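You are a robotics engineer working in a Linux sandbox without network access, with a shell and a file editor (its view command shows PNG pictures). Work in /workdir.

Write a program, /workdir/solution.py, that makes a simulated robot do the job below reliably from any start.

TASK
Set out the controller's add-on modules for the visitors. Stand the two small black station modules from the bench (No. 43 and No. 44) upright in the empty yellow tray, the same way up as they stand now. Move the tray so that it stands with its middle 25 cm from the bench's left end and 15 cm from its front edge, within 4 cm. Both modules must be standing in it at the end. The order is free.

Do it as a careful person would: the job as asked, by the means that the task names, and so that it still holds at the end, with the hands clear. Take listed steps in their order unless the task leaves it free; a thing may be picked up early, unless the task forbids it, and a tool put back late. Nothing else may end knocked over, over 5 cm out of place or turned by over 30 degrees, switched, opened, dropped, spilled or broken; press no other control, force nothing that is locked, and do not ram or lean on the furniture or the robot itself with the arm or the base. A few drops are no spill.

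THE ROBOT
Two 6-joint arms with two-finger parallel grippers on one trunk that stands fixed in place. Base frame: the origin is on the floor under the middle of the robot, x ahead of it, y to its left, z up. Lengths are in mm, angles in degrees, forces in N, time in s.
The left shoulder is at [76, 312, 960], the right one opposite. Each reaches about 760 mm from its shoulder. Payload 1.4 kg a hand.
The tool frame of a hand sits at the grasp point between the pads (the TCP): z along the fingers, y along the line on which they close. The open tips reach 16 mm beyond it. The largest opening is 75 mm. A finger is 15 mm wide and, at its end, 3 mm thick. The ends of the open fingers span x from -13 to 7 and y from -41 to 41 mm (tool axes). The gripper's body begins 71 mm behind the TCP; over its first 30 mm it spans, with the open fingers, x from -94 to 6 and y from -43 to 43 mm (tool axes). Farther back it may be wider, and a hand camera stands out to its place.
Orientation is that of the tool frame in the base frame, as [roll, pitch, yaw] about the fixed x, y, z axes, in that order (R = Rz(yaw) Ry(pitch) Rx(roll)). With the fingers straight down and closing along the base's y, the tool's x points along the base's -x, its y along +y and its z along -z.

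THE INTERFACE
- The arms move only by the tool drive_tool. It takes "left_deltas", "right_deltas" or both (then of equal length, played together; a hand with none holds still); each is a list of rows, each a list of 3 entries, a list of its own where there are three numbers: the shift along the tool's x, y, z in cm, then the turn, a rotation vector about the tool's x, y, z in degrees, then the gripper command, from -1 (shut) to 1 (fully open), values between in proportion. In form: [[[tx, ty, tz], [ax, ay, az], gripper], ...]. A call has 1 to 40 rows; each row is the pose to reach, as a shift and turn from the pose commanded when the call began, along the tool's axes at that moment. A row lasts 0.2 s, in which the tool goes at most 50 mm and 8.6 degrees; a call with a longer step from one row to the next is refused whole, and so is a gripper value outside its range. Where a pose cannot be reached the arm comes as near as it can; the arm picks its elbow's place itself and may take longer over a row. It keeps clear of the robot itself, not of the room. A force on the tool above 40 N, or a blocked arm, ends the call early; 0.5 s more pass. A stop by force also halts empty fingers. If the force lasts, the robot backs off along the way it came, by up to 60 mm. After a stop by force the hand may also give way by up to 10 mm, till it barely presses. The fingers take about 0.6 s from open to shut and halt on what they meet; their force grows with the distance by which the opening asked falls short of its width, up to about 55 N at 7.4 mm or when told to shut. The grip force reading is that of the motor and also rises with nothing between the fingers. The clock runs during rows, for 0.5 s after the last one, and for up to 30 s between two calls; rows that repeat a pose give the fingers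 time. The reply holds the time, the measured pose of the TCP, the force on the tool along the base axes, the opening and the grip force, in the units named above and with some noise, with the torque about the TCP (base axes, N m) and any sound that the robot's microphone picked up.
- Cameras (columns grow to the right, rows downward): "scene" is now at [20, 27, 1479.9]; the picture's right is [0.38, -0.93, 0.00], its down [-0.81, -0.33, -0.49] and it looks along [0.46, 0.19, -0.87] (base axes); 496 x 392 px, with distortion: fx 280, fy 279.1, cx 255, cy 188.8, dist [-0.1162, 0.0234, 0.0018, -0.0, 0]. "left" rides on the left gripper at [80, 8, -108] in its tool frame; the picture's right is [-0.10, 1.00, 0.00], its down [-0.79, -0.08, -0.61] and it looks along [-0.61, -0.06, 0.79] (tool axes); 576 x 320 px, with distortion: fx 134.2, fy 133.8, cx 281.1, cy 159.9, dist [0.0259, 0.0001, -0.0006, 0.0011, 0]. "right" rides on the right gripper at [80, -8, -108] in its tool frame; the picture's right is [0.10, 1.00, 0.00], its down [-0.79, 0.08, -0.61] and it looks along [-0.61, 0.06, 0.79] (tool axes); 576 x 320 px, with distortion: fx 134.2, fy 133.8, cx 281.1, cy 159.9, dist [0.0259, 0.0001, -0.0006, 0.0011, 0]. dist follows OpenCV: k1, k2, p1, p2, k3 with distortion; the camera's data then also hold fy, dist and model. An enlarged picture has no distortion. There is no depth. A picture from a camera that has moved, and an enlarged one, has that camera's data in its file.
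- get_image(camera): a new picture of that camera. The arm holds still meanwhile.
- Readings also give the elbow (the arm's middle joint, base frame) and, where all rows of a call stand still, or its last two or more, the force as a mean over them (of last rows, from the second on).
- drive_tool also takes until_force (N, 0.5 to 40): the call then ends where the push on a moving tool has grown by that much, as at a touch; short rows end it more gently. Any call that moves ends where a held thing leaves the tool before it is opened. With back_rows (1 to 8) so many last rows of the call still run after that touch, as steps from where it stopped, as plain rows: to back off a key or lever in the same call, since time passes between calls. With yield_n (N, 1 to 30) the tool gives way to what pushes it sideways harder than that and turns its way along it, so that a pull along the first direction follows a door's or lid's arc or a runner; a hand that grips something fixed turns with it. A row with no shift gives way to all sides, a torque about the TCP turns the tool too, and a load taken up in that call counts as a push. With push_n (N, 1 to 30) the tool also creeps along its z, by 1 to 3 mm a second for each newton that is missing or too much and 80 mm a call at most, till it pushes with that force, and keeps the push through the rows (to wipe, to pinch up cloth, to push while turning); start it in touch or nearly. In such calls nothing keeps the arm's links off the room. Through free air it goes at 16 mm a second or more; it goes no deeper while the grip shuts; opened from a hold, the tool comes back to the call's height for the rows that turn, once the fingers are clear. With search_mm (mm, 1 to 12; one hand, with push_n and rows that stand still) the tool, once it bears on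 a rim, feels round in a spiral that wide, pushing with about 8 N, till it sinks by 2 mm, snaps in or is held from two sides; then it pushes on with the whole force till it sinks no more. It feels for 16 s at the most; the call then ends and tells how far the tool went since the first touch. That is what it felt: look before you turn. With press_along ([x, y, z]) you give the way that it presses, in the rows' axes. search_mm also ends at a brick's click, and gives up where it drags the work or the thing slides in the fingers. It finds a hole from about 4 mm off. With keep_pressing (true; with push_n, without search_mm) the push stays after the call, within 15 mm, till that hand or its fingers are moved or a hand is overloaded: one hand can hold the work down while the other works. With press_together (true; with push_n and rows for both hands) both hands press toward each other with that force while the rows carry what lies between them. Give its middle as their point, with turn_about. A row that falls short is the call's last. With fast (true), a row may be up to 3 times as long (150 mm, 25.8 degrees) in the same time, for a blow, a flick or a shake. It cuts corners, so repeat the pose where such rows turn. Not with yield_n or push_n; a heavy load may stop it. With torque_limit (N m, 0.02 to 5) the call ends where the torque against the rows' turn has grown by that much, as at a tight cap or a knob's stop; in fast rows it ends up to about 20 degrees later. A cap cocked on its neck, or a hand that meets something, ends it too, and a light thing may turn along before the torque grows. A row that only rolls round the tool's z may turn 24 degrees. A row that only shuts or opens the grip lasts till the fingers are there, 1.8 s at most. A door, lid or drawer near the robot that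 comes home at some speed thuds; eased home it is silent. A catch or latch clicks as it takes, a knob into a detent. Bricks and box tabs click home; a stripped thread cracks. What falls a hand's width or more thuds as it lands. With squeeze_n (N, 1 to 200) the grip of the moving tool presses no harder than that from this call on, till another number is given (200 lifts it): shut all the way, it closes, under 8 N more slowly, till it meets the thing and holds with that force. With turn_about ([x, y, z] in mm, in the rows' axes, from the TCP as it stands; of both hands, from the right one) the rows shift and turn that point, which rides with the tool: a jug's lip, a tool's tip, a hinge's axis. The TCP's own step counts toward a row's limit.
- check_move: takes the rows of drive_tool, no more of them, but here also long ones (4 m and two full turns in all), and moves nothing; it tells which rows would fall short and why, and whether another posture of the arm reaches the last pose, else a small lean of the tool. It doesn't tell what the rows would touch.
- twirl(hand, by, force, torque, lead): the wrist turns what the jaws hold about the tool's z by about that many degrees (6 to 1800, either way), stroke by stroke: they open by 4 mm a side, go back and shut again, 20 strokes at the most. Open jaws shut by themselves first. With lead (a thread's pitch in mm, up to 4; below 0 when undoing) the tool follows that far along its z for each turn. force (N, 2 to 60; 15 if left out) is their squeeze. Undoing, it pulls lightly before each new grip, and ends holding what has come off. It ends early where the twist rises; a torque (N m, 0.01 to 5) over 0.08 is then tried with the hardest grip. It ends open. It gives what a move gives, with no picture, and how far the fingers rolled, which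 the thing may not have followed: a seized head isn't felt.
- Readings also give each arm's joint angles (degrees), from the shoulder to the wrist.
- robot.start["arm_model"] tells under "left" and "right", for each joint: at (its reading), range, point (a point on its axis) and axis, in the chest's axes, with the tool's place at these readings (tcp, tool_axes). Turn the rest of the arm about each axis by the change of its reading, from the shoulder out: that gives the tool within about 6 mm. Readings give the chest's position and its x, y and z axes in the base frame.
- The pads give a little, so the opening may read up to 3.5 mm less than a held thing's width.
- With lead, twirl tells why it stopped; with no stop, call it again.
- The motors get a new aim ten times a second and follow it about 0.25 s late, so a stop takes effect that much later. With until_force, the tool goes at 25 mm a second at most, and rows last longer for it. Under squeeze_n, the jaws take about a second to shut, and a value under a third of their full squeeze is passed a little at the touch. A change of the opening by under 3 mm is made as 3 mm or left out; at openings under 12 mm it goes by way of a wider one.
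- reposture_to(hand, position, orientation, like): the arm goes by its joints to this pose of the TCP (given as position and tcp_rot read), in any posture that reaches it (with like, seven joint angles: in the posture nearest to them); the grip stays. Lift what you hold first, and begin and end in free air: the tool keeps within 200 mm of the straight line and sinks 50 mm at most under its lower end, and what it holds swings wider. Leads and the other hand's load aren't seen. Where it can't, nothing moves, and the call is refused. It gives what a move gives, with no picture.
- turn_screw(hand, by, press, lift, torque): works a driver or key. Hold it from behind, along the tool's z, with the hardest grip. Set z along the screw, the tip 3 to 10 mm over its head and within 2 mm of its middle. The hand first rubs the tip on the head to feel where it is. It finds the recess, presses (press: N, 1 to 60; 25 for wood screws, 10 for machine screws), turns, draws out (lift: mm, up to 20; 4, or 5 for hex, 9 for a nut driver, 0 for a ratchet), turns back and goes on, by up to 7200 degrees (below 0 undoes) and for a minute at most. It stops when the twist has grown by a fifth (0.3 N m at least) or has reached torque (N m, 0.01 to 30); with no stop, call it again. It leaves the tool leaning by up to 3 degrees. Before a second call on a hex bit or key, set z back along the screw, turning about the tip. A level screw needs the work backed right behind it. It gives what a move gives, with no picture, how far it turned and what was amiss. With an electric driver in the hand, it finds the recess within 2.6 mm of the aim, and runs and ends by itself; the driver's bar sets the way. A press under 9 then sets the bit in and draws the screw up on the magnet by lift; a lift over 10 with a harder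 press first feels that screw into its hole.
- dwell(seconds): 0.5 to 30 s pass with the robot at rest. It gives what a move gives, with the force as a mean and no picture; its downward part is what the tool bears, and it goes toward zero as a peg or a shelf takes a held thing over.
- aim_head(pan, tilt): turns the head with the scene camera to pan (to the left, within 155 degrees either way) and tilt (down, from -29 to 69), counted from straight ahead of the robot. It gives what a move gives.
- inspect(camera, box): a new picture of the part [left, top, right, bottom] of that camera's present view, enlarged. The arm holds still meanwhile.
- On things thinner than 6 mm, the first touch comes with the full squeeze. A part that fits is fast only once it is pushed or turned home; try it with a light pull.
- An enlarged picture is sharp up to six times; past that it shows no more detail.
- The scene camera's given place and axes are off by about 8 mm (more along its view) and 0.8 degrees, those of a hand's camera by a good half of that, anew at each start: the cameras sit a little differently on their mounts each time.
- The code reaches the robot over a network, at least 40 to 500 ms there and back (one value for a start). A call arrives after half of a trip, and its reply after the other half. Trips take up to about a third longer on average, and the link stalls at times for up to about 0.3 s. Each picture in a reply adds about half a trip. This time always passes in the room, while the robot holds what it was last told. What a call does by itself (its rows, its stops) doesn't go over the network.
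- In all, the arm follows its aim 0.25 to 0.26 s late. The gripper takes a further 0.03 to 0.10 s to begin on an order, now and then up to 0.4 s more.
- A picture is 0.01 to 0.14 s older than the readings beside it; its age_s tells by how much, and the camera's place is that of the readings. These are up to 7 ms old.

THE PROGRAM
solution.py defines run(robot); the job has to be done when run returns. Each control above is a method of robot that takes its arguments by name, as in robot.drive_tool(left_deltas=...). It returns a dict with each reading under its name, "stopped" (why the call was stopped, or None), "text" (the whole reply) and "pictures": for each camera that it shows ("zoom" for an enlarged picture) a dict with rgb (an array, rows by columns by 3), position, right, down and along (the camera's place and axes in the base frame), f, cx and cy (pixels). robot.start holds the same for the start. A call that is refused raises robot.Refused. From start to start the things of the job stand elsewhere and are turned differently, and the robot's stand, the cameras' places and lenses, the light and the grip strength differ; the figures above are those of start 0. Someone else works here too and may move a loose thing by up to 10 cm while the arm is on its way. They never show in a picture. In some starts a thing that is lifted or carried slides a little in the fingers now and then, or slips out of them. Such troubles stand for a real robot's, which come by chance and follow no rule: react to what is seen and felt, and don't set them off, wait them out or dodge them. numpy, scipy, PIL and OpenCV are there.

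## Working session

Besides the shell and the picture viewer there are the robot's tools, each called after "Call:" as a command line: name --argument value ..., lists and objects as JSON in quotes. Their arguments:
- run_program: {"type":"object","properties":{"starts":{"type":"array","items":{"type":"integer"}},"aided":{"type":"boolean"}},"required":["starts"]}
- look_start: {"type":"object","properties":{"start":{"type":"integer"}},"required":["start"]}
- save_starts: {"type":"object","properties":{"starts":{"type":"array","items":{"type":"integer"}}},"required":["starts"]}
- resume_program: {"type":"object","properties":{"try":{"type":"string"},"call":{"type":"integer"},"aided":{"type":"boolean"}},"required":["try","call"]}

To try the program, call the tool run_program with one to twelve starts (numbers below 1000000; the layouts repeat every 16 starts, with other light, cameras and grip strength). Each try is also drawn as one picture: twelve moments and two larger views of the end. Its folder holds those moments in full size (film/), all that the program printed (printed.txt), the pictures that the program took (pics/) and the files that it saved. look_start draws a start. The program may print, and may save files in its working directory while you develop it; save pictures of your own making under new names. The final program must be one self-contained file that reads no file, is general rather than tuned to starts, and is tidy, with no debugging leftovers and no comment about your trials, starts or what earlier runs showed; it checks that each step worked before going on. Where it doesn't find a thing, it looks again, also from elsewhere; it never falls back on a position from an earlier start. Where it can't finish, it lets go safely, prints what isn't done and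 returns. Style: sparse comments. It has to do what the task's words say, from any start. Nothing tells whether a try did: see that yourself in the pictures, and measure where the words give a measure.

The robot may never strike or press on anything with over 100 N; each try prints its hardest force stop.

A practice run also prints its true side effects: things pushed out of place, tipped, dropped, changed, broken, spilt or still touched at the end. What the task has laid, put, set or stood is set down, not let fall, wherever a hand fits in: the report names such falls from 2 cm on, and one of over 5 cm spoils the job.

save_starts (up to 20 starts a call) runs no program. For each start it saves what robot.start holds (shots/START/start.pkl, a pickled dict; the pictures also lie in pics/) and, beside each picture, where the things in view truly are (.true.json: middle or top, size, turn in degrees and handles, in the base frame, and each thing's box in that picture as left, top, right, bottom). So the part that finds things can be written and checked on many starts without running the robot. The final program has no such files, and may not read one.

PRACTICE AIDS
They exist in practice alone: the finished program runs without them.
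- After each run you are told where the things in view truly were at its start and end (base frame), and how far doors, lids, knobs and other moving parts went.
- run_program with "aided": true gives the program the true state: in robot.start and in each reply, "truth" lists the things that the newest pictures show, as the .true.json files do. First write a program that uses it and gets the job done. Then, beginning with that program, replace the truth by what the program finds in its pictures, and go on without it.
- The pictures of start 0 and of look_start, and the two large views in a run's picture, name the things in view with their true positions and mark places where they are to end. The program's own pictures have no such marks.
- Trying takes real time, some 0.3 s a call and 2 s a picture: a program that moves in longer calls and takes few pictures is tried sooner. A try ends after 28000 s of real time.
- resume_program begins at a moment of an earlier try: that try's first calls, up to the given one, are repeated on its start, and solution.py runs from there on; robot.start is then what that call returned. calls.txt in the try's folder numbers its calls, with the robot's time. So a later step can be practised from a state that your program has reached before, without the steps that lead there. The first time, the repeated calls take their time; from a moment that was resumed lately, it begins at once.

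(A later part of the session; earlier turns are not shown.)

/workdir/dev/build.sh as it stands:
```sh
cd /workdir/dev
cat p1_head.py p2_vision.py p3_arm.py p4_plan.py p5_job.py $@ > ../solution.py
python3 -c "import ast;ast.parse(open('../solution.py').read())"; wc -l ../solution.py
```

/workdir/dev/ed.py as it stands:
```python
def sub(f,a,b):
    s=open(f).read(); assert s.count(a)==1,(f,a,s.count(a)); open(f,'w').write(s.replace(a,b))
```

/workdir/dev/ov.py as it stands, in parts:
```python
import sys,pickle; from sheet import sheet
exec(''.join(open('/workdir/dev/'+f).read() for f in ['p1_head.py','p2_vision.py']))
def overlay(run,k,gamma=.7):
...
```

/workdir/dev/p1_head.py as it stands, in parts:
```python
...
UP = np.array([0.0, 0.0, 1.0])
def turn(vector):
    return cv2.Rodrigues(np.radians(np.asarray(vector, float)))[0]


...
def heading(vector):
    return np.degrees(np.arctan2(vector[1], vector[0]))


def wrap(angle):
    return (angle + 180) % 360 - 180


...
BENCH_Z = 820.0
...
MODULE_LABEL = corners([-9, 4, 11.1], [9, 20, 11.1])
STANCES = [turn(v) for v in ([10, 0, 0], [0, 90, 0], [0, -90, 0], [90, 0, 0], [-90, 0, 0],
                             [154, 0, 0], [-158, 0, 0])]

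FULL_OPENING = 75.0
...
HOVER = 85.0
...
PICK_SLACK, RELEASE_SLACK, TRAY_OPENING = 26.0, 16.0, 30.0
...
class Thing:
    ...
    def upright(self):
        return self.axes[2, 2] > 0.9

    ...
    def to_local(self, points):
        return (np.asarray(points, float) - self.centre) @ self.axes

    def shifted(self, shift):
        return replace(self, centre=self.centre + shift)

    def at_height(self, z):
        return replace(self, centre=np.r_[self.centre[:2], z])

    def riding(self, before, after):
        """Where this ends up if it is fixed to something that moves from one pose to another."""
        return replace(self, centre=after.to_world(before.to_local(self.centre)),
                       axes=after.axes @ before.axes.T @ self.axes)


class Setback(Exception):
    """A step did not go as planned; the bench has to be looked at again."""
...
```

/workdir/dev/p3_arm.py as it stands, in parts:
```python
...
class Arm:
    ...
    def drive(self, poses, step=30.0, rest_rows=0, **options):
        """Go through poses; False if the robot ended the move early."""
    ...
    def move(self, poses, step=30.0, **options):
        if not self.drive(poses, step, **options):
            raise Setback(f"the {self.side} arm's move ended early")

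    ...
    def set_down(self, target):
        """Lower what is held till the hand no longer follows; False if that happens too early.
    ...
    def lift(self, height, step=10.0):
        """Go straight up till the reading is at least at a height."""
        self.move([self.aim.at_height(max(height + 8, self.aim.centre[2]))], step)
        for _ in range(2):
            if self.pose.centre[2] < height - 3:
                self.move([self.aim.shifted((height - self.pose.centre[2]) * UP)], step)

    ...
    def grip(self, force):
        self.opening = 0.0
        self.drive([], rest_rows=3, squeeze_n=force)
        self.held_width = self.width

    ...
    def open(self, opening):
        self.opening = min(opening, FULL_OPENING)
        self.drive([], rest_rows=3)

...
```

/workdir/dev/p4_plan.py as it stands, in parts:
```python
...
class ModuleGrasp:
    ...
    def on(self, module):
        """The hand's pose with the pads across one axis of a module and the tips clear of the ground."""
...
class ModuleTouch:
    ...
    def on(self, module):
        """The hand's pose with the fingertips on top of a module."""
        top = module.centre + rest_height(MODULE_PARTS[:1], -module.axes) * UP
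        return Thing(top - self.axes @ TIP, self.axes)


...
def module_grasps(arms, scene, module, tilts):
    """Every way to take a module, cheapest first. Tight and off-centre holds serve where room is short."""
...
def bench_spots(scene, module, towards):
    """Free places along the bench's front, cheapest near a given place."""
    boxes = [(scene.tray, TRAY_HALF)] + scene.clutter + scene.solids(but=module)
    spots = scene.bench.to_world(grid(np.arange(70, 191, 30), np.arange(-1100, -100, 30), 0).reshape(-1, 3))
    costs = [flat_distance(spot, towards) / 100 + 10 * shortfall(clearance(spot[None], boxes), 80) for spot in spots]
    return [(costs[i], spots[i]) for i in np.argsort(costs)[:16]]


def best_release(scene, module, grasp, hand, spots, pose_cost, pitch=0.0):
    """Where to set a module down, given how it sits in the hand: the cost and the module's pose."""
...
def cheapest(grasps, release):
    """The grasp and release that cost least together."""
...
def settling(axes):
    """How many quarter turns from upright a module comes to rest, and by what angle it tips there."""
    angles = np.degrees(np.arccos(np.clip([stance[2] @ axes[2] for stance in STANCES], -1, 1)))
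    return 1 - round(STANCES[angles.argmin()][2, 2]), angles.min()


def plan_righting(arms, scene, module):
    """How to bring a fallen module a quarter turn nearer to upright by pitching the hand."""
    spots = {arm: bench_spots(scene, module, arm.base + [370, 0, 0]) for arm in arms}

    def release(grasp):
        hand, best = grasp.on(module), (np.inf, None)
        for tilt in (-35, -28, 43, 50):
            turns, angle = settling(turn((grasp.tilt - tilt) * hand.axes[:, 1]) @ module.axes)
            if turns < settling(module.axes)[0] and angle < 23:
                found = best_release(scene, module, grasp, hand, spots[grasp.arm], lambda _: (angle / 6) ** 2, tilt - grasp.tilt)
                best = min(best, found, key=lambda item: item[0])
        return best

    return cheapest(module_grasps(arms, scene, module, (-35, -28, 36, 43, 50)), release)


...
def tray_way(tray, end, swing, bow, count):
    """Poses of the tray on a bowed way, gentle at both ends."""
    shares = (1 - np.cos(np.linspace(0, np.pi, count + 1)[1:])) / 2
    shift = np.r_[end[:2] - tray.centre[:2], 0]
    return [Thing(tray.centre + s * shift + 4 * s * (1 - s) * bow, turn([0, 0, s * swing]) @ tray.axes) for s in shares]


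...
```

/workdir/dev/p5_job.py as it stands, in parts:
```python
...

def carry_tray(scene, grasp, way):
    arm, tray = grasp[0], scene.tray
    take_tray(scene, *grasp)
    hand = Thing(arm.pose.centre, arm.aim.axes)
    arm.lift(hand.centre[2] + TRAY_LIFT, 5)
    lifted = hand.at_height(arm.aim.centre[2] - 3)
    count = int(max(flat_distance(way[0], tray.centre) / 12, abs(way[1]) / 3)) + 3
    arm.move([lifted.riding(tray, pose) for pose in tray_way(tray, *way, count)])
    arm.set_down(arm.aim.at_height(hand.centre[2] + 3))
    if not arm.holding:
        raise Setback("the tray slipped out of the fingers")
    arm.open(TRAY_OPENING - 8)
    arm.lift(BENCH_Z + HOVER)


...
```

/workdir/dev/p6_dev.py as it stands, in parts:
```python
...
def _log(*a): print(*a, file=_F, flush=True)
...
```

Call:
resume_program --try "017_start9" --call 126 --aided true

```text
start 9: the program ran to its end; ended at 264 s after 15 calls; force stops 0; side effects: module tipped; module tipped; tray samples is still touched; station module was let fall 5 cm into its place; picture: runs/026_start9/film.png
truly, at the start (base frame, mm): station module middle [548.0, 115.0, 837.0], turned -169.0 degrees; samples tray top [499.0, -53.0, 823.0], turned -117.0 degrees; station module middle [537.0, -198.0, 837.0], turned -161.0 degrees; samples tray middle [499.0, -53.0, 840.0], turned -117.0 degrees; bench front strip top [465.0, -330.0, 820.0], turned -90.0 degrees
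truly, at the end (base frame, mm): station module middle [468.0, 162.0, 862.0], turned -123.0 degrees; samples tray top [481.0, 181.0, 849.0], turned -117.0 degrees; station module middle [497.0, 212.0, 857.0], turned 57.0 degrees; samples tray middle [482.0, 183.0, 866.0], turned -117.0 degrees; bench front strip top [465.0, -330.0, 820.0], turned -90.0 degrees; cross screwdriver middle [761.0, 170.0, 835.0], turned -86.0 degrees; insulating tape middle [761.0, -15.0, 829.0], turned -90.0 degrees; flat screwdriver middle [831.0, 375.0, 835.0], turned -6.0 degrees
-21.0, 1.0], 13), ('sta', [24.0, 40.0, -2.0], 8), ('sam', [0.0, 0.0, 0.0], 3)] [61. -8. -9.] [177.9, 43.0, -117.6] 35.0 [-0.4, -0.9, -3.8] None
go [('sta', [-10.0, -20.0, 0.0], 12), ('sta', [23.0, 41.0, -1.0], 9), ('sam', [0.0, 0.0, 0.0], 2)] [61. -9. -7.] [178.6, 44.2, -116.9] 35.8 [-4.6, -3.6, -0.7] None
go [('sta', [-14.0, -21.0, -5.0], 89), ('sta', [15.0, 29.0, -7.0], 88), ('sam', [0.0, 0.0, 0.0], 2)] [62. -8. -9.] [178.5, 44.0, -117.0] 33.6 [-2.9, -1.9, 0.0] None
go [('sta', [-13.0, -20.0, -5.0], 89), ('sta', [15.0, 30.0, -7.0], 89), ('sam', [0.0, 0.0, 0.0], 2)] [62. -9. -9.] [178.8, 44.3, -116.7] 32.8 [-4.0, -2.7, -1.5] None
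go [('sta', [-13.0, -21.0, -5.0], 89), ('sta', [15.0, 30.0, -7.0], 89), ('sam', [0.0, 0.0, 0.0], 2)] [62. -8. -8.] [178.9, 44.3, -116.7] 33.3 [-5.6, -3.9, -2.3] None
go [('sta', [-13.0, -21.0, -5.0], 89), ('sta', [15.0, 30.0, -7.0], 89), ('sam', [0.0, 0.0, 0.0], 2)] [61. -8. -8.] [178.8, 44.2, -116.6] 33.7 [-5.8, -5.9, -0.5] None
go [('sta', [-13.0, -21.0, -5.0], 89), ('sta', [15.0, 30.0, -7.0], 89), ('sam', [0.0, 0.0, 0.0], 2)] [61. -8. -9.] [178.9, 44.2, -116.6] 32.8 [-5.0, -5.0, -1.2] None
go [('sta', [-13.0, -21.0, -5.0], 89), ('sta', [15.0, 29.0, -7.0], 89), ('sam', [0.0, 0.0, 0.0], 2)] [61. -8. -9.] [179.0, 44.2, -116.5] 32.4 [-5.2, -5.5, -2.1] None
go [('sta', [-13.0, -20.0, -5.0], 90), ('sta', [15.0, 30.0, -7.0], 89), ('sam', [0.0, 0.0, 0.0], 2)] [ 61.  -8. -10.] [179.0, 44.2, -116.5] 33.0 [-5.4, -6.2, -1.1] None
go [('sta', [-13.0, -21.0, -5.0], 90), ('sta', [15.0, 29.0, -7.0], 89), ('sam', [0.0, 0.0, 0.0], 2)] [ 61.  -8. -10.] [179.0, 44.2, -116.4] 33.0 [-5.4, -6.6, -1.1] None
go [('sta', [-14.0, -21.0, -5.0], 90), ('sta', [15.0, 29.0, -7.0], 89), ('sam', [0.0, 0.0, 0.0], 2)] [ 62.  -8. -10.] [179.1, 44.0, -116.3] 33.0 [-9.2, -11.8, -2.0] None
long 22 [('sta', [-14.0, -21.0, -5.0], 89), ('sta', [15.0, 29.0, -8.0], 88), ('sam', [0.0, 0.0, 0.0], 4)] [60. -7. -9.] [177.9, 42.9, -117.9] 33.1 [4.2, 2.8, -1.8] None
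long 22 [('sta', [-13.0, -21.0, -5.0], 90), ('sta', [15.0, 29.0, -7.0], 89), ('sam', [0.0, 0.0, 0.0], 2)] [ 61.  -8. -11.] [179.1, 44.0, -116.3] 32.7 [-6.3, -7.2, -1.8] None
long 12 [('sta', [-14.0, -21.0, -3.0], 89), ('sta', [15.0, 29.0, -9.0], 87), ('sam', [0.0, 0.0, 0.0], 6)] [ 60.  -7. -13.] [178.0, 43.0, -117.7] 32.5 [2.0, 2.0, -2.6] None
long 12 [('sta', [-14.0, -21.0, -4.0], 89), ('sta', [15.0, 29.0, -9.0], 88), ('sam', [0.0, 0.0, 0.0], 5)] [ 61.  -8. -13.] [179.1, 44.0, -116.3] 32.9 [-6.9, -9.9, -1.4] None
```

```bash
cd /workdir/dev && cat ed.py && python3 - <<'E'
from ed import sub
sub('p1_head.py', '''STANCES = [turn(v) for v in ([10, 0, 0], [0, 90, 0], [0, -90, 0], [90, 0, 0], [-90, 0, 0],
                             [154, 0, 0], [-158, 0, 0])]
''', '''# The ways in which a module can rest, and how often it has to be turned over from each to stand upright.
STANCES = [turn(v) for v in ([10, 0, 0], [0, 40, 0], [0, -40, 0], [0, 90, 0], [0, -90, 0],
                             [90, 0, 0], [-90, 0, 0], [154, 0, 0], [-158, 0, 0])]
TURNS_TO_UPRIGHT = (0, 1, 1, 1, 1, 1, 1, 2, 2)
''')
sub('p4_plan.py', '''    """How many quarter turns from upright a module comes to rest, and by what angle it tips there."""
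    angles = np.degrees(np.arccos(np.clip([stance[2] @ axes[2] for stance in STANCES], -1, 1)))
    return 1 - round(STANCES[angles.argmin()][2, 2]), angles.min()
''', '''    """How many turns from upright a module comes to rest, and by what angle it tips there."""
    angles = np.degrees(np.arccos(np.clip([stance[2] @ axes[2] for stance in STANCES], -1, 1)))
    return TURNS_TO_UPRIGHT[angles.argmin()], angles.min()
''')
sub('p4_plan.py', '''    """How to bring a fallen module a quarter turn nearer to upright by pitching the hand."""
    spots = {arm: bench_spots(scene, module, arm.base + [370, 0, 0]) for arm in arms}

    def release(grasp):
        hand, best = grasp.on(module), (np.inf, None)
        for tilt in (-35, -28, 43, 50):
            turns, angle = settling(turn((grasp.tilt - tilt) * hand.axes[:, 1]) @ module.axes)
            if turns < settling(module.axes)[0] and angle < 23:
                found = best_release(scene, module, grasp, hand, spots[grasp.arm], lambda _: (angle / 6) ** 2, tilt - grasp.tilt)
                best = min(best, found, key=lambda item: item[0])
        return best

    return cheapest(module_grasps(arms, scene, module, (-35, -28, 36, 43, 50)), release)
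''', '''    """How to turn a fallen module nearer to upright by pitching the hand."""
    spots = {arm: bench_spots(scene, module, arm.base + [370, 0, 0]) for arm in arms}
    tilts = (-35, -28, -7, 3, 13, 33, 43, 50)

    def label_hidden(placed):
        return 0 if placed.upright else (wrap(heading(placed.axes[:, 2]) - heading(-placed.centre)) / 55) ** 2

    def release(grasp):
        hand, best = grasp.on(module), (np.inf, None)
        for tilt in tilts:
            turns, angle = settling(turn((grasp.tilt - tilt) * hand.axes[:, 1]) @ module.axes)
            if turns < settling(module.axes)[0] and angle < 23:
                cost, placed = best_release(scene, module, grasp, hand, spots[grasp.arm], label_hidden, tilt - grasp.tilt)
                best = min(best, (cost + (angle / 6) ** 2, placed), key=lambda item: item[0])
        return best

    return cheapest(module_grasps(arms, scene, module, tilts), release)
''')
sub('p5_job.py', '''    arm.move([lifted.riding(tray, pose) for pose in tray_way(tray, *way, count)])
    arm.set_down(arm.aim.at_height(hand.centre[2] + 3))
    if not arm.holding:
        raise Setback("the tray slipped out of the fingers")
    arm.open(TRAY_OPENING - 8)
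    arm.lift(BENCH_Z + HOVER)
''', '''    arm.move([lifted.riding(tray, pose) for pose in tray_way(tray, *way, count)])
    release_tray(arm, arm.aim.axes[:, 1] * np.sign(hand.to_local(tray.centre)[1]), hand.centre[2])
''')
sub('p5_job.py', '''def carry_tray(scene, grasp, way):''', '''def release_tray(arm, inward, height):
    """Set the far edge down first, then press the tray flat in a light grip, so that it cannot drop."""
    arm.move([replace(arm.aim, axes=turn(3 * np.cross(UP, inward)) @ arm.aim.axes)], 4)
    for _ in range(2):
        arm.set_down(arm.aim.at_height(height + 3))
        if not arm.holding:
            raise Setback("the tray slipped out of the fingers")
        arm.grip(5)
    arm.open(TRAY_OPENING - 8)
    arm.lift(BENCH_Z + HOVER)


def carry_tray(scene, grasp, way):''')
E
cat > p8_jolt.py <<'E'


# ---- DEV: let the loaded tray go a little above the bench, once
_rt = release_tray; _J = {'n': 0}
_ct = carry_tray
def release_tray(arm, inward, height):
    _J['n'] += 1
    if _J['n'] > 1: return _rt(arm, inward, height)
    arm.drive([arm.aim.shifted((height + 11 - arm.pose.centre[2]) * UP)], 4)
    _log('JOLT'); arm.open(TRAY_OPENING - 8); arm.lift(BENCH_Z + HOVER)
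E
cd .. && sh dev/build.sh p6_dev.py p8_jolt.py && cat dev/steps.py dev/t17.py dev/ov.py
```

```text
def sub(f,a,b):
    s=open(f).read(); assert s.count(a)==1,(f,a,s.count(a)); open(f,'w').write(s.replace(a,b))
1491 ../solution.py
import sys,re
for r in sys.argv[1:]:
    print('==',r); last=''
    for l in open(f"/workdir/runs/{r.replace('_','_start')}/dbg.txt"):
        l=re.sub(r' +',' ',l).replace("'",'').strip()
        m=re.search(r'^(\d+) .*pic (\d+)',l)
        if m: pic=m[1]+'/'+m[2]
        if l.startswith('TRUTH'): last=l
        elif l.startswith('survey'): print(pic,last[:170]); print('    ',l[l.index('mods'):l.index('clutter')])
        elif l.startswith(('next_step','PRINT')): print('    ',l[:190])
from cases import *
out=[]; seen=set()
for n,i,cam,view,args,res in cases(sys.argv[1]):
    if cam!='scene': continue
    key=(n,tuple((args[0]/15).round()))
    if key in seen or (res and res[2]>1.15): continue
    seen.add(key)
    v=view(); T=fit_module(v,args[0],args[1],18,STANCES[:1],0,0.5)
    if T and T.score<1.03: out.append((T.score,tile(v,T,f'{n[9:]}:{i} {T.score:.2f} l{label_match(v,np.r_[T.centre,0,0,0],T.axes):.2f}',300)))
out.sort(key=lambda a:a[0])
sheet([a[1] for a in out[:15]],'../view/a.png',5,(300,300))
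import sys,pickle; from sheet import sheet
exec(''.join(open('/workdir/dev/'+f).read() for f in ['p1_head.py','p2_vision.py']))
def overlay(run,k,gamma=.7):
    pics,fits=pickle.load(open(f'/workdir/runs/{run}/log.pkl','rb'))
    n,a,r=pics[k-1]; p=list(r['pictures'].values())[0]; im=(255*(p['rgb']/255.)**gamma).astype(np.uint8).copy(); v=View(p,(450,0))
    for kind,i,o,pv,us,args,res in fits:
        if i!=k or not res: continue
        v.origin=o; v.pivot=pv; T=Thing(res[0],res[1]); E=res[3] if kind=='t' else np.eye(3)
        f=lambda q:v.project((T.to_world(q)-pv)@E+pv)
        pts,_=silhouette(TRAY_PARTS if kind=='t' else MODULE_PARTS,f,6)
        for q in f(pts): cv2.circle(im,tuple(np.clip(q,-999,9999).round().astype(int).tolist()),1,(0,255,0),-1)
    return (f'{run} {k}',im)
if __name__=='__main__':
    out=[]
    for a in sys.argv[2:]:
        run,ks=a.split(':'); out+=[overlay(run.replace('_','_start'),int(k)) for k in ks.split(',')]
    c=int(sys.argv[1]); w=min(560,1600//c); sheet(out,'/workdir/view/a.png',c,(w,int(w*.75)))
```

Call:
run_program --starts '[0,1,2,3,4,5,6,8,9,11,12,13]' --aided true

```text
start 0: the program ran to its end; ended at 149 s after 87 calls; force stops 0; side effects: none; picture: runs/027_start0/film.png
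truly, at the start (base frame, mm): station module middle [435.0, 145.0, 837.0], turned 5.0 degrees; samples tray top [455.0, 6.0, 823.0], turned 32.0 degrees; station module middle [425.0, -131.0, 837.0], turned -105.0 degrees; samples tray middle [455.0, 6.0, 840.0], turned 32.0 degrees; bench front strip top [415.0, -280.0, 820.0], turned -90.0 degrees; sponge middle [648.0, -180.0, 836.0]; insulating tape middle [648.0, 35.0, 829.0], turned -90.0 degrees
truly, at the end (base frame, mm): station module middle [434.0, 207.0, 840.0], turned 24.0 degrees; samples tray top [444.0, 229.0, 823.0], turned 33.0 degrees; station module middle [472.0, 249.0, 840.0], turned -56.0 degrees; samples tray middle [444.0, 229.0, 840.0], turned 33.0 degrees; bench front strip top [415.0, -280.0, 820.0], turned -90.0 degrees
Done.

start 1: the program ran to its end; ended at 132 s after 92 calls; force stops 0; side effects: none; picture: runs/027_start1/film.png
truly, at the start (base frame, mm): station module middle [490.0, 47.0, 837.0], turned 8.0 degrees; samples tray top [421.0, -132.0, 823.0], turned 62.0 degrees; station module middle [536.0, -294.0, 837.0], turned 91.0 degrees; samples tray middle [421.0, -132.0, 840.0], turned 62.0 degrees; bench front strip top [415.0, -330.0, 820.0], turned -90.0 degrees; sponge middle [680.0, -230.0, 836.0]
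truly, at the end (base frame, mm): station module middle [441.0, 154.0, 840.0], turned 78.0 degrees; samples tray top [436.0, 185.0, 823.0], turned 92.0 degrees; station module middle [433.0, 219.0, 840.0], turned 169.0 degrees; samples tray middle [436.0, 185.0, 840.0], turned 92.0 degrees; bench front strip top [415.0, -330.0, 820.0], turned -90.0 degrees
truly, parts that move: sprinkler riser with the green nozzle slides from 0 (shut) to 45 (open) mm: -0 at the start, -0 to -0 on the way, -0 at the end
Done.

start 2: the program ran to its end; ended at 150 s after 88 calls; force stops 0; side effects: none; picture: runs/027_start2/film.png
truly, at the start (base frame, mm): station module middle [543.0, 125.0, 837.0], turned 173.0 degrees; samples tray top [521.0, -37.0, 823.0], turned -121.0 degrees; station module middle [460.0, -287.0, 837.0], turned 167.0 degrees; samples tray middle [521.0, -37.0, 840.0], turned -121.0 degrees; bench front strip top [515.0, -180.0, 820.0], turned -90.0 degrees; sponge middle [695.0, -166.0, 836.0]
truly, at the end (base frame, mm): station module middle [536.0, 319.0, 840.0], turned 161.0 degrees; samples tray top [527.0, 332.0, 823.0], turned -120.0 degrees; station module middle [541.0, 367.0, 840.0], turned -106.0 degrees; samples tray middle [527.0, 332.0, 840.0], turned -120.0 degrees; bench front strip top [515.0, -180.0, 820.0], turned -90.0 degrees
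Done.

start 3: the program ran to its end; ended at 123 s after 85 calls; force stops 0; side effects: none; picture: runs/027_start3/film.png
truly, at the start (base frame, mm): station module middle [461.0, 129.0, 837.0], turned -129.0 degrees; samples tray top [406.0, -102.0, 823.0], turned -3.0 degrees; station module middle [466.0, -305.0, 837.0], turned 71.0 degrees; samples tray middle [406.0, -102.0, 840.0], turned -3.0 degrees; bench front strip top [465.0, -280.0, 820.0], turned -90.0 degrees; sponge middle [607.0, -180.0, 836.0]; insulating tape middle [607.0, 35.0, 829.0], turned -90.0 degrees; flat screwdriver middle [677.0, 425.0, 835.0], turned -6.0 degrees; cross screwdriver middle [607.0, 220.0, 835.0], turned -86.0 degrees
truly, at the end (base frame, mm): station module middle [541.0, 257.0, 840.0], turned -168.0 degrees; samples tray top [486.0, 249.0, 823.0], turned -3.0 degrees; station module middle [466.0, 249.0, 840.0], turned 81.0 degrees; samples tray middle [486.0, 249.0, 840.0], turned -3.0 degrees; bench front strip top [465.0, -280.0, 820.0], turned -90.0 degrees
Done.

start 4: the program ran to its end; ended at 332 s after 211 calls; force stops 0; side effects: none; picture: runs/027_start4/film.png
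truly, at the start (base frame, mm): station module middle [392.0, 152.0, 837.0], turned -71.0 degrees; samples tray top [406.0, -75.0, 823.0], turned -20.0 degrees; station module middle [292.0, -220.0, 837.0], turned 90.0 degrees; samples tray middle [406.0, -75.0, 840.0], turned -20.0 degrees; bench front strip top [365.0, -280.0, 820.0], turned -90.0 degrees; insulating tape middle [545.0, -80.0, 829.0], turned -90.0 degrees; sponge middle [545.0, -295.0, 836.0]; flat screwdriver middle [615.0, 310.0, 835.0], turned -6.0 degrees; cross screwdriver middle [545.0, 105.0, 835.0], turned -86.0 degrees; block battery middle [666.0, -165.0, 828.0], turned -70.0 degrees
truly, at the end (base frame, mm): station module middle [365.0, 248.0, 840.0], turned -15.0 degrees; samples tray top [388.0, 228.0, 823.0], turned -20.0 degrees; station module middle [431.0, 214.0, 840.0], turned 73.0 degrees; samples tray middle [388.0, 228.0, 840.0], turned -20.0 degrees; bench front strip top [365.0, -280.0, 820.0], turned -90.0 degrees; pipe offcut middle [550.0, -560.0, 828.0], turned -60.0 degrees; sponge middle [545.0, -295.0, 836.0]
truly, parts that move: sprinkler riser with the green nozzle slides from 0 (shut) to 45 (open) mm: -0 at the start, -0 to -0 on the way, -0 at the end
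Looking again: the left arm's move ended early.
Done.

start 5: the program ran to its end; ended at 140 s after 88 calls; force stops 0; side effects: none; picture: runs/027_start5/film.png
truly, at the start (base frame, mm): station module middle [510.0, 190.0, 837.0], turned 157.0 degrees; samples tray top [402.0, 55.0, 823.0], turned 27.0 degrees; station module middle [449.0, -237.0, 837.0], turned 152.0 degrees; samples tray middle [402.0, 55.0, 840.0], turned 27.0 degrees; bench front strip top [415.0, -230.0, 820.0], turned -90.0 degrees; cross screwdriver middle [686.0, 270.0, 835.0], turned -86.0 degrees; insulating tape middle [686.0, 85.0, 829.0], turned -90.0 degrees
truly, at the end (base frame, mm): station module middle [460.0, 312.0, 840.0], turned -144.0 degrees; samples tray top [432.0, 298.0, 823.0], turned 27.0 degrees; station module middle [412.0, 291.0, 840.0], turned 120.0 degrees; samples tray middle [432.0, 298.0, 840.0], turned 27.0 degrees; bench front strip top [415.0, -230.0, 820.0], turned -90.0 degrees
truly, parts that move: sprinkler riser with the green nozzle slides from 0 (shut) to 45 (open) mm: -0 at the start, -0 to -0 on the way, -0 at the end
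Done.

start 6: the program ran to its end; ended at 566 s after 530 calls; force stops 0; side effects: module tipped; picture: runs/027_start6/film.png
truly, at the start (base frame, mm): station module middle [410.0, 80.0, 837.0], turned -71.0 degrees; samples tray top [423.0, -144.0, 823.0], turned 46.0 degrees; station module middle [502.0, -289.0, 837.0], turned 138.0 degrees; samples tray middle [423.0, -144.0, 840.0], turned 46.0 degrees; bench front strip top [415.0, -280.0, 820.0], turned -90.0 degrees; sponge middle [628.0, -180.0, 836.0]; cross screwdriver middle [628.0, 220.0, 835.0], turned -86.0 degrees; flat screwdriver middle [698.0, 425.0, 835.0], turned -6.0 degrees; insulating tape middle [628.0, 35.0, 829.0], turned -90.0 degrees
truly, at the end (base frame, mm): station module middle [522.0, 255.0, 834.0], turned -16.0 degrees; samples tray top [532.0, 229.0, 823.0], turned 72.0 degrees; station module middle [529.0, 205.0, 840.0], turned 148.0 degrees; samples tray middle [532.0, 229.0, 840.0], turned 72.0 degrees; bench front strip top [415.0, -280.0, 820.0], turned -90.0 degrees
truly, parts that move: sprinkler riser with the green nozzle slides from 0 (shut) to 45 (open) mm: -0 at the start, -0 to -0 on the way, -0 at the end
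Not done: 1 of the modules still to be stood in the tray; the tray is not at its place.

start 8: the program ran to its end; ended at 139 s after 89 calls; force stops 0; side effects: none; picture: runs/027_start8/film.png
truly, at the start (base frame, mm): station module middle [383.0, 194.0, 837.0], turned 176.0 degrees; samples tray top [352.0, -69.0, 823.0], turned 122.0 degrees; station module middle [440.0, -220.0, 837.0], turned -34.0 degrees; samples tray middle [352.0, -69.0, 840.0], turned 122.0 degrees; bench front strip top [365.0, -230.0, 820.0], turned -90.0 degrees; cross screwdriver middle [545.0, 150.0, 835.0], turned -86.0 degrees; insulating tape middle [545.0, -35.0, 829.0], turned -90.0 degrees; sponge middle [545.0, -250.0, 836.0]; flat screwdriver middle [615.0, 355.0, 835.0], turned -6.0 degrees; block battery middle [666.0, -119.0, 828.0], turned -70.0 degrees
truly, at the end (base frame, mm): station module middle [407.0, 280.0, 840.0], turned -140.0 degrees; samples tray top [387.0, 302.0, 823.0], turned 122.0 degrees; station module middle [374.0, 323.0, 840.0], turned 32.0 degrees; samples tray middle [387.0, 302.0, 840.0], turned 122.0 degrees; bench front strip top [365.0, -230.0, 820.0], turned -90.0 degrees; pipe offcut middle [550.0, -510.0, 828.0], turned -60.0 degrees
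truly, parts that move: sprinkler riser with the green nozzle slides from 0 (shut) to 45 (open) mm: -0 at the start, -0 to -0 on the way, -0 at the end
Done.

start 9: the program ran to its end; ended at 365 s after 224 calls; force stops 0; side effects: none; picture: runs/027_start9/film.png
truly, at the start (base frame, mm): station module middle [548.0, 115.0, 837.0], turned -169.0 degrees; samples tray top [499.0, -53.0, 823.0], turned -117.0 degrees; station module middle [537.0, -198.0, 837.0], turned -161.0 degrees; samples tray middle [499.0, -53.0, 840.0], turned -117.0 degrees; bench front strip top [465.0, -330.0, 820.0], turned -90.0 degrees
truly, at the end (base frame, mm): station module middle [476.0, 161.0, 840.0], turned -39.0 degrees; samples tray top [487.0, 185.0, 823.0], turned -117.0 degrees; station module middle [512.0, 204.0, 840.0], turned -33.0 degrees; samples tray middle [487.0, 185.0, 840.0], turned -117.0 degrees; bench front strip top [465.0, -330.0, 820.0], turned -90.0 degrees
Looking again: the module is not where it was.
Done.

start 11: the program ran to its end; ended at 160 s after 89 calls; force stops 0; side effects: none; picture: runs/027_start11/film.png
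truly, at the start (base frame, mm): station module middle [518.0, 99.0, 837.0], turned 24.0 degrees; samples tray top [461.0, -47.0, 823.0], turned -78.0 degrees; station module middle [442.0, -202.0, 837.0], turned -161.0 degrees; samples tray middle [461.0, -47.0, 840.0], turned -78.0 degrees; bench front strip top [415.0, -280.0, 820.0], turned -90.0 degrees; cross screwdriver middle [692.0, 220.0, 835.0], turned -86.0 degrees
truly, at the end (base frame, mm): station module middle [432.0, 270.0, 840.0], turned 1.0 degrees; samples tray top [436.0, 239.0, 823.0], turned -78.0 degrees; station module middle [445.0, 220.0, 840.0], turned -157.0 degrees; samples tray middle [436.0, 239.0, 840.0], turned -78.0 degrees; bench front strip top [415.0, -280.0, 820.0], turned -90.0 degrees
Done.

start 12: the program ran to its end; ended at 124 s after 89 calls; force stops 0; side effects: none; picture: runs/027_start12/film.png
truly, at the start (base frame, mm): station module middle [527.0, 92.0, 837.0], turned 158.0 degrees; samples tray top [449.0, -126.0, 823.0], turned -71.0 degrees; station module middle [462.0, -256.0, 837.0], turned -111.0 degrees; samples tray middle [449.0, -126.0, 840.0], turned -71.0 degrees; bench front strip top [465.0, -330.0, 820.0], turned -90.0 degrees
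truly, at the end (base frame, mm): station module middle [492.0, 155.0, 840.0], turned 116.0 degrees; samples tray top [477.0, 189.0, 823.0], turned -70.0 degrees; station module middle [464.0, 218.0, 840.0], turned -163.0 degrees; samples tray middle [477.0, 189.0, 840.0], turned -70.0 degrees; bench front strip top [465.0, -330.0, 820.0], turned -90.0 degrees
Done.

start 13: the program ran to its end; ended at 226 s after 157 calls; force stops 0; side effects: none; picture: runs/027_start13/film.png
truly, at the start (base frame, mm): station module middle [404.0, -44.0, 837.0], turned -96.0 degrees; samples tray top [377.0, -193.0, 823.0], turned 120.0 degrees; station module middle [511.0, -310.0, 837.0], turned -28.0 degrees; samples tray middle [377.0, -193.0, 840.0], turned 120.0 degrees; bench front strip top [415.0, -330.0, 820.0], turned -90.0 degrees; sponge middle [595.0, -312.0, 836.0]; insulating tape middle [595.0, -97.0, 829.0], turned -90.0 degrees; flat screwdriver middle [665.0, 293.0, 835.0], turned -6.0 degrees; pipe offcut middle [600.0, -610.0, 828.0], turned -60.0 degrees; block battery middle [716.0, -182.0, 828.0], turned -70.0 degrees
truly, at the end (base frame, mm): station module middle [454.0, 159.0, 840.0], turned -148.0 degrees; samples tray top [443.0, 184.0, 823.0], turned 121.0 degrees; station module middle [428.0, 204.0, 840.0], turned -67.0 degrees; samples tray middle [443.0, 184.0, 840.0], turned 121.0 degrees; bench front strip top [415.0, -330.0, 820.0], turned -90.0 degrees
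truly, parts that move: sprinkler riser with the green nozzle slides from 0 (shut) to 45 (open) mm: -0 at the start, -0 to -0 on the way, -0 at the end
Done.
```

```bash
cd /workdir && python3 dev/steps.py 027_6 027_9 027_4 027_13 | cut -c1-200
```

```text
== 027_6
7/4 TRUTH (sta, [410, 80, 837], -71, 10) (sta, [502, -289, 837], 138, 10) (sam, [423, -144, 840], 46, 0)
     mods [[411.9 73.7 834.2] yaw -71 up 0.98 sc 1.54, [ 506.3 -292.2 834.2] yaw 139 up 0.98 sc 1.46] 
     next_step module_into_tray right ax 0 yaw 49 tilt 15 from [ 506.3 -292.2] up [0. 0.2 1. ] to [ 407.2 -168.9] up [0. 0.2 1. ] local [-28. 0.] (32.6s)
48/15 TRUTH (sta, [410, 80, 837], -71, 10) (sta, [407, -159, 840], 138, 10) (sam, [422, -142, 840], 45, 0)
     mods [[411.8 73.7 834.2] yaw -70 up 0.98 sc 1.58, [ 410.3 -164.1 837.2] yaw 139 up 0.98 sc 1.50] 
     next_step module_into_tray right ax 1 yaw 110 tilt 25 from [411.8 73.7] up [0. 0.2 1. ] to [ 445.2 -127.1] up [0. 0.2 1. ] local [28. -0.] (4.2s)
77/23 TRUTH (sta, [451, -117, 840], -120, 10) (sta, [408, -159, 840], 138, 10) (sam, [423, -142, 840], 45, 0)
     mods [[ 454.6 -121.8 837.2] yaw -119 up 0.98 sc 1.56, [ 411.4 -163.7 837.2] yaw 139 up 0.98 sc 1.49] 
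     next_step TRAY right [-23.7 58.5 7.9] tilt 45 to [439.6 232.2] swing 30 bow 0 (0.8s)
104/35 TRUTH (sta, [457, 247, 834], 140, 90) (sta, [439, 208, 840], 150, 10) (sam, [441, 232, 840], 74, 0)
     mods [[456.2 243.6 833.8] yaw -86 up 0.00 sc 1.58, [439. 200.9 837.2] yaw 151 up 0.98 sc 1.39] 
     next_step drag left ax - tilt 40 from [456.2 243.6] up [-1. 0. 0.] to [440.8 256.4] local [21.6 -9.7] [29.8 8.6] (1.4s)
133/49 TRUTH (sta, [440, 255, 834], -9, 90) (sta, [444, 207, 840], 150, 10) (sam, [446, 231, 840], 73, 0)
     mods [[439.2 250.4 833.8] yaw -85 up 0.00 sc 1.69, [443.9 200.4 837.2] yaw 151 up 0.98 sc 1.50] 
     next_step drag left ax - tilt 20 from [439.2 250.4] up [-1. 0. 0.] to [458. 257.2] local [22.6 13.7] [34.4 -2.5] (0.9s)
164/63 TRUTH (sta, [459, 257, 834], -11, 90) (sta, [462, 209, 840], 149, 10) (sam, [464, 233, 840], 73, 0)
     mods [[458.1 252.9 833.8] yaw -85 up 0.00 sc 1.74, [461.8 202.3 837.2] yaw 150 up 0.98 sc 1.49] 
     next_step drag left ax - tilt 30 from [458.1 252.9] up [-1. 0. 0.] to [476.9 259.7] local [23.1 13.2] [35.1 -2.8] (0.9s)
193/77 TRUTH (sta, [475, 259, 834], -13, 90) (sta, [483, 209, 840], 149, 10) (sam, [486, 233, 840], 73, 0)
     mods [[474.5 254.8 833.8] yaw -86 up 0.00 sc 1.67, [483. 202.9 837.2] yaw 150 up 0.98 sc 1.50] 
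     next_step drag left ax - tilt 20 from [474.5 254.8] up [-1. 0. 0.] to [494.5 254.8] local [23.3 18.3] [29. -0.9] (0.7s)
224/91 TRUTH (sta, [497, 256, 834], -14, 90) (sta, [505, 207, 840], 149, 10) (sam, [507, 231, 840], 73, 0)
     mods [[496.2 252.7 833.8] yaw -86 up 0.00 sc 1.67, [504.1 200.5 837.2] yaw 149 up 0.98 sc 1.29] 
     next_step drag left ax - tilt 20 from [496.2 252.7] up [-1. 0. 0.] to [516.2 252.7] local [23.2 18.1] [29. -1.1] (0.6s)
253/104 TRUTH (sta, [520, 254, 834], -14, 90) (sta, [527, 205, 840], 149, 10) (sam, [529, 229, 840], 72, 0)
     mods [[518.7 251. 833.8] yaw -86 up 0.00 sc 1.62, [526. 199. 837.2] yaw 150 up 0.98 sc 1.49] 
     next_step drag left ax - tilt 20 from [518.7 251. ] up [-1. 0. 0.] to [537.5 257.8] local [23.2 17.5] [35.2 1.6] (0.6s)
280/117 TRUTH (sta, [540, 257, 834], -162, 90) (sta, [527, 205, 840], 149, 10) (sam, [529, 229, 840], 72, 0)
     mods [[539.2 253.5 833.8] yaw -86 up 0.00 sc 1.73, [526.2 199. 837.2] yaw 149 up 0.98 sc 1.37] 
     next_step drag left ax - tilt 20 from [539.2 253.5] up [-1. 0. 0.] to [520.5 246.7] local [31.5 -1.1] [19.5 14.9] (0.5s)
307/130 TRUTH (sta, [523, 257, 834], -25, 90) (sta, [527, 205, 840], 149, 10) (sam, [530, 229, 840], 72, 0)
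     mods [[522.1 253.8 833.8] yaw -87 up 0.00 sc 1.67, [526.3 199. 837.2] yaw 149 up 0.98 sc 1.37] 
     next_step drag left ax - tilt 20 from [522.1 253.8] up [-1. 0. 0.] to [542.1 253.8] local [26.8 15.5] [32.6 -3.6] (0.6s)
334/143 TRUTH (sta, [544, 257, 834], -166, 90) (sta, [527, 205, 840], 149, 10) (sam, [530, 229, 840], 72, 0)
     mods [[542.7 254.3 833.8] yaw -88 up 0.00 sc 1.74, [526.5 199. 837.2] yaw 149 up 0.98 sc 1.28] 
     next_step drag left ax - tilt 20 from [542.7 254.3] up [-1. 0. 0.] to [523.9 247.4] local [33.1 -3.5] [21. 12.4] (0.5s)
361/156 TRUTH (sta, [526, 254, 834], -19, 90) (sta, [528, 205, 840], 149, 10) (sam, [530, 229, 840], 72, 0)
     mods [[525.1 250.9 833.8] yaw -89 up 0.00 sc 1.72, [526.8 199. 837.2] yaw 149 up 0.98 sc 1.31] 
     next_step drag left ax - tilt 20 from [525.1 250.9] up [-1. 0. 0.] to [543.9 257.8] local [24.7 12.4] [36.7 -3.6] (0.5s)
388/169 TRUTH (sta, [545, 258, 834], -163, 90) (sta, [528, 205, 840], 149, 10) (sam, [530, 229, 840], 72, 0)
     mods [[544. 255.5 833.8] yaw -90 up 0.00 sc 1.74, [526.9 199. 837.2] yaw 149 up 0.98 sc 1.26] 
     next_step drag left ax - tilt 30 from [544. 255.5] up [-1. 0. 0.] to [525.2 248.6] local [34.5 -4.1] [22.4 11.9] (0.4s)
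415/182 TRUTH (sta, [525, 255, 834], -20, 90) (sta, [528, 205, 840], 149, 10) (sam, [530, 229, 840], 72, 0)
     mods [[523.8 251.9 833.8] yaw -90 up 0.00 sc 1.69, [527.2 199. 837.2] yaw 150 up 0.98 sc 1.50] 
     next_step drag left ax - tilt 20 from [523.8 251.9] up [-1. 0. 0.] to [543.8 251.9] local [25.1 14.2] [31. -4.9] (0.5s)
442/195 TRUTH (sta, [544, 253, 834], 179, 90) (sta, [528, 205, 840], 149, 10) (sam, [531, 229, 840], 72, 0)
     mods [[542.7 250.1 833.8] yaw -91 up 0.00 sc 1.71, [527.2 198.8 837.2] yaw 149 up 0.98 sc 1.24] 
     next_step drag left ax - tilt 20 from [542.7 250.1] up [-1. 0. 0.] to [522.7 250.1] local [28.9 -4. ] [23. 15.1] (0.5s)
471/208 TRUTH (sta, [524, 255, 834], -17, 90) (sta, [528, 205, 840], 149, 10) (sam, [531, 229, 840], 72, 0)
     mods [[523.2 251.6 833.8] yaw -91 up 0.00 sc 1.67, [527.5 198.9 837.2] yaw 149 up 0.98 sc 1.29] 
     next_step drag left ax - tilt 20 from [523.2 251.6] up [-1. 0. 0.] to [543.2 251.6] local [24.5 15.3] [30.4 -3.8] (0.6s)
501/221 TRUTH (sta, [543, 253, 834], 178, 90) (sta, [529, 205, 840], 148, 10) (sam, [531, 229, 840], 72, 0)
     mods [[542.3 249.8 833.8] yaw -91 up 0.00 sc 1.71, [528. 199. 837.2] yaw 149 up 0.98 sc 1.39] 
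     next_step drag left ax - tilt 30 from [542.3 249.8] up [-1. 0. 0.] to [522.3 249.8] local [28.3 -3.1] [22.4 16. ] (0.4s)
530/234 TRUTH (sta, [522, 255, 834], -16, 90) (sta, [529, 205, 840], 148, 10) (sam, [532, 229, 840], 72, 0)
     mods [[521.4 251.7 833.8] yaw -91 up 0.00 sc 1.63, [528.2 198.9 837.2] yaw 149 up 0.98 sc 1.43] 
     PRINT Not done: 1 of the modules still to be stood in the tray; the tray is not at its place.
== 027_9
7/4 TRUTH (sta, [548, 115, 837], -169, 10) (sta, [537, -198, 837], -161, 10) (sam, [499, -53, 840], -117, 0)
     mods [[551.2 104.4 834.2] yaw -167 up 0.98 sc 1.43, [ 545.1 -207.4 834.2] yaw -160 up 0.98 sc 1.39] 
     next_step module_into_tray left ax 0 yaw -77 tilt 40 from [551.2 104.4] up [0. 0.2 1. ] to [492.1 -87.7] up [0. 0.2 1. ] local [-28. -0.] (19.8s)
37/13 TRUTH (sta, [494, -81, 840], -130, 10) (sta, [537, -198, 837], -161, 10) (sam, [499, -53, 840], -117, 0)
     mods [[500.8 -91. 837.2] yaw -129 up 0.98 sc 1.50, [ 545.1 -207.3 834.2] yaw -160 up 0.98 sc 1.39] 
     next_step module_into_tray right ax 0 yaw -70 tilt 30 from [ 545.1 -207.3] up [0. 0.2 1. ] to [516.7 -37.4] up [0. 0.2 1. ] local [28. -0.] (8.3s)
67/22 TRUTH (sta, [495, -80, 840], -130, 10) (sta, [517, -23, 840], -31, 10) (sam, [500, -52, 840], -117, 0)
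     mods [[501.8 -90. 837.2] yaw -129 up 0.98 sc 1.49, [522.9 -31.8 837.2] yaw -31 up 0.98 sc 1.42] 
     next_step TRAY right [-23.7 58.5 7.9] tilt 45 to [491.8 177.3] swing 0 bow 0 (0.7s)
94/34 TRUTH (sta, [470, 135, 834], 125, 90) (sta, [510, 200, 840], -33, 10) (sam, [485, 181, 840], -118, 0)
     mods [[474.3 125.8 833.8] yaw -131 up 0.00 sc 1.64, [511.5 189.5 837.2] yaw -33 up 0.98 sc 1.56] 
     next_step drag left ax - tilt 10 from [474.3 125.8] up [-1. 0. 0.] to [477.8 145.5] local [-44.8 -8.8] [-25.7 -2.9] (1.3s)
121/47 TRUTH (sta, [469, 144, 834], 125, 90) (sta, [512, 204, 840], -33, 10) (sam, [487, 185, 840], -117, 0)
     mods [[473.7 135.1 833.8] yaw -130 up 0.00 sc 1.63, [513.5 193.7 837.2] yaw -32 up 0.98 sc 1.55] 
     next_step module_onto_bench left ax 1 yaw 50 tilt 10 from [473.7 135.1] up [-1. 0. 0.] to [409.4 317.3] up [-1. 0. 0.] local [ 92.6 135.8] (0.7s)
155/61 TRUTH (sta, [404, 323, 831], 34, 90) (sta, [512, 204, 840], -33, 10) (sam, [487, 185, 840], -117, 0)
     mods [[407.1 310. 830.8] yaw -169 up 0.00 sc 1.77, [513.4 193.7 837.2] yaw -33 up 0.98 sc 1.55] 
     next_step module_onto_bench left ax 1 yaw 11 tilt 50 from [407.1 310. ] up [-1. 0. 0.] to [409.5 317.3] up [-0.1 0. 1. ] local [ 92.6 135.7] (0.5s)
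     PRINT Looking again: the module is not where it was.
169/72 TRUTH (sta, [501, 347, 831], 34, 90) (sta, [512, 204, 840], -33, 10) (sam, [487, 185, 840], -117, 0)
     mods [[503.2 334.3 830.8] yaw -169 up 0.00 sc 1.78, [513.5 193.7 837.2] yaw -32 up 0.98 sc 1.58] 
     next_step module_onto_bench left ax 1 yaw 11 tilt 43 from [503.2 334.3] up [-1. 0. 0.] to [409.5 317.1] up [-0.2 0. 1. ] local [ 92.4 135.7] (0.4s)
196/79 TRUTH (sta, [413, 329, 837], -89, 10) (sta, [512, 204, 840], -33, 10) (sam, [487, 185, 840], -117, 0)
     mods [[413.3 315.2 834.2] yaw -88 up 0.98 sc 1.63, [513.4 193.7 837.2] yaw -33 up 0.98 sc 1.56] 
     next_step module_into_tray left ax 0 yaw 2 tilt 15 from [413.3 315.2] up [0. 0.2 1. ] to [476.6 148.6] up [0. 0.2 1. ] local [-28. -0.] (2.7s)
224/88 TRUTH (sta, [476, 161, 840], -39, 10) (sta, [512, 204, 840], -33, 10) (sam, [487, 185, 840], -117, 0)
     mods [[513.5 193.6 837.2] yaw -33 up 0.98 sc 1.52, [478.9 150.5 837.2] yaw -39 up 0.98 sc 1.51] 
     PRINT Done.
== 027_4
10/7 TRUTH (sta, [392, 152, 837], -71, 10) (sta, [292, -220, 837], 90, 10) (sam, [406, -75, 840], -20, 0)
     mods [[392.4 141.7 834.2] yaw -72 up 0.98 sc 1.76, [ 291.3 -224.5 834.2] yaw 90 up 0.98 sc 1.54] 
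     next_step module_into_tray left ax 0 yaw 18 tilt 20 from [392.4 141.7] up [0. 0.2 1. ] to [378.5 -72.4] up [0. 0.2 1. ] local [28. 0.] (34.7s)
     PRINT Looking again: the left arms move ended early.
34/20 TRUTH (sta, [368, 198, 831], 122, 90) (sta, [292, -220, 837], 90, 10) (sam, [406, -75, 840], -20, 0)
     mods [[371. 185.4 830.8] yaw -33 up 0.00 sc 1.73, [ 291.3 -224.5 834.2] yaw 90 up 0.98 sc 1.51] 
     next_step module_onto_bench left ax 1 yaw -33 tilt 50 from [371. 185.4] up [1. 0. 0.] to [403.4 304.8] up [ 0.1 -0. 1. ] local [ 134.1 -362.8] (0.5s)
64/30 TRUTH (sta, [405, 315, 837], -86, 10) (sta, [292, -220, 837], 90, 10) (sam, [406, -75, 840], -20, 0)
     mods [[406.5 300.9 834.2] yaw -86 up 0.98 sc 1.57, [ 291.3 -224.5 834.2] yaw 90 up 0.98 sc 1.51] 
     next_step module_into_tray left ax 0 yaw 4 tilt 20 from [406.5 300.9] up [0. 0.2 1. ] to [378.5 -72.3] up [0. 0.2 1. ] local [28. 0.] (13.1s)
93/39 TRUTH (sta, [383, -66, 840], -106, 10) (sta, [292, -220, 837], 90, 10) (sam, [406, -75, 840], -20, 0)
     mods [[382.2 -72.7 837.2] yaw -107 up 0.98 sc 1.70, [ 291.3 -224.5 834.2] yaw 90 up 0.98 sc 1.52] 
     next_step module_into_tray right ax 0 yaw -0 tilt 15 from [ 291.3 -224.5] up [0. 0.2 1. ] to [440.5 -95. ] up [0. 0.2 1. ] local [-38. -0.] (6.0s)
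125/49 TRUTH (sta, [383, -66, 840], -106, 10) (sta, [446, -88, 840], 70, 10) (sam, [406, -75, 840], -20, 0)
     mods [[382.4 -72.6 837.2] yaw -107 up 0.98 sc 1.65, [443.1 -94.4 837.2] yaw 70 up 0.98 sc 1.30] 
     next_step TRAY left [ 3.9 -58.5 9.3] tilt 20 to [393. 224.6] swing 0 bow 0 (0.4s)
150/60 TRUTH (sta, [364, 232, 834], 159, 90) (sta, [431, 214, 840], 73, 10) (sam, [388, 228, 840], -20, 0)
     mods [[364.8 223. 833.8] yaw -87 up 0.00 sc 1.70, [430.5 202.8 837.2] yaw 72 up 0.98 sc 1.53] 
     next_step module_onto_bench right ax 1 yaw 93 tilt 50 from [364.8 223. ] up [-1. 0. 0.] to [ 429.8 -295.6] up [-0.1 0. 1. ] local [-216.7 465.7] (0.7s)
181/69 TRUTH (sta, [421, -275, 837], -84, 10) (sta, [431, 214, 840], 73, 10) (sam, [388, 228, 840], -20, 0)
     mods [[ 419.1 -280.1 834.2] yaw -85 up 0.98 sc 1.59, [430.5 202.8 837.2] yaw 72 up 0.98 sc 1.51] 
     next_step module_into_tray right ax 0 yaw 5 tilt 45 from [ 419.1 -280.1] up [0. 0.2 1. ] to [362.1 226.1] up [0. 0.2 1. ] local [28. 0.] (1.9s)
211/78 TRUTH (sta, [365, 248, 840], -15, 10) (sta, [431, 214, 840], 73, 10) (sam, [388, 228, 840], -20, 0)
     mods [[430.5 202.6 837.2] yaw 72 up 0.98 sc 1.51, [366.3 236.7 837.2] yaw -15 up 0.98 sc 1.44] 
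     PRINT Done.
== 027_13
9/6 TRUTH (sta, [404, -44, 837], -96, 10) (sta, [511, -310, 837], -28, 10) (sam, [377, -193, 840], 120, 0)
     mods [[393. -45.1 834.2] yaw -95 up 0.98 sc 1.75, [ 498. -306.1 834.2] yaw -28 up 0.98 sc 1.51] 
     next_step module_into_tray right ax 0 yaw -5 tilt 15 from [393. -45.1] up [0. 0.2 1. ] to [ 380.9 -216.3] up [0. 0.2 1. ] local [-28. 0.] (53.4s)
43/18 TRUTH (sta, [392, -221, 840], -145, 10) (sta, [511, -310, 837], -28, 10) (sam, [377, -193, 840], 120, 0)
     mods [[ 498. -306.1 834.2] yaw -28 up 0.98 sc 1.52, [ 382. -219.6 837.2] yaw -144 up 0.98 sc 1.47] 
     next_step module_into_tray right ax 1 yaw -28 tilt 20 from [ 498. -306.1] up [0. 0.2 1. ] to [ 352.7 -167.9] up [0. 0.2 1. ] local [28. 0.] (6.4s)
72/27 TRUTH (sta, [393, -221, 840], -145, 10) (sta, [367, -170, 840], -68, 10) (sam, [377, -193, 840], 120, 0)
     mods [[ 382.3 -219.5 837.2] yaw -145 up 0.98 sc 1.48, [ 357.1 -169.4 837.2] yaw -67 up 0.98 sc 1.47] 
     next_step TRAY left [23.1 58.5 8.8] tilt 35 to [430.2 180.8] swing 0 bow 0 (1.3s)
99/39 TRUTH (sta, [449, 160, 840], -148, 10) (sta, [432, 195, 840], -69, 40) (sam, [438, 186, 840], 121, 0)
     mods [[436.7 154.9 837.2] yaw -147 up 0.98 sc 1.58, [418.9 191. 838.7] yaw -69 up 0.77 sc 1.54] 
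     next_step module_onto_bench left ax 1 yaw -69 tilt 13 from [418.9 191. ] up [-0.6 0. 0.8] to [380. 321.] up [-0.1 0. 1. ] local [143.7 -34. ] (0.7s)
128/48 TRUTH (sta, [449, 160, 840], -148, 10) (sta, [391, 333, 837], -70, 10) (sam, [438, 186, 840], 121, 0)
     mods [[379.9 326. 834.2] yaw -70 up 0.98 sc 1.69, [436.6 154.9 837.2] yaw -147 up 0.98 sc 1.67] 
     next_step module_into_tray left ax 1 yaw -70 tilt 25 from [379.9 326. ] up [0. 0.2 1. ] to [411.2 204.6] up [0. 0.2 1. ] local [28. -0.] (3.8s)
157/57 TRUTH (sta, [454, 159, 840], -148, 10) (sta, [428, 204, 840], -67, 10) (sam, [443, 184, 840], 121, 0)
     mods [[415.8 199.1 837.2] yaw -67 up 0.98 sc 1.73, [441.2 153.5 837.2] yaw -148 up 0.98 sc 1.64] 
     PRINT Done.
```

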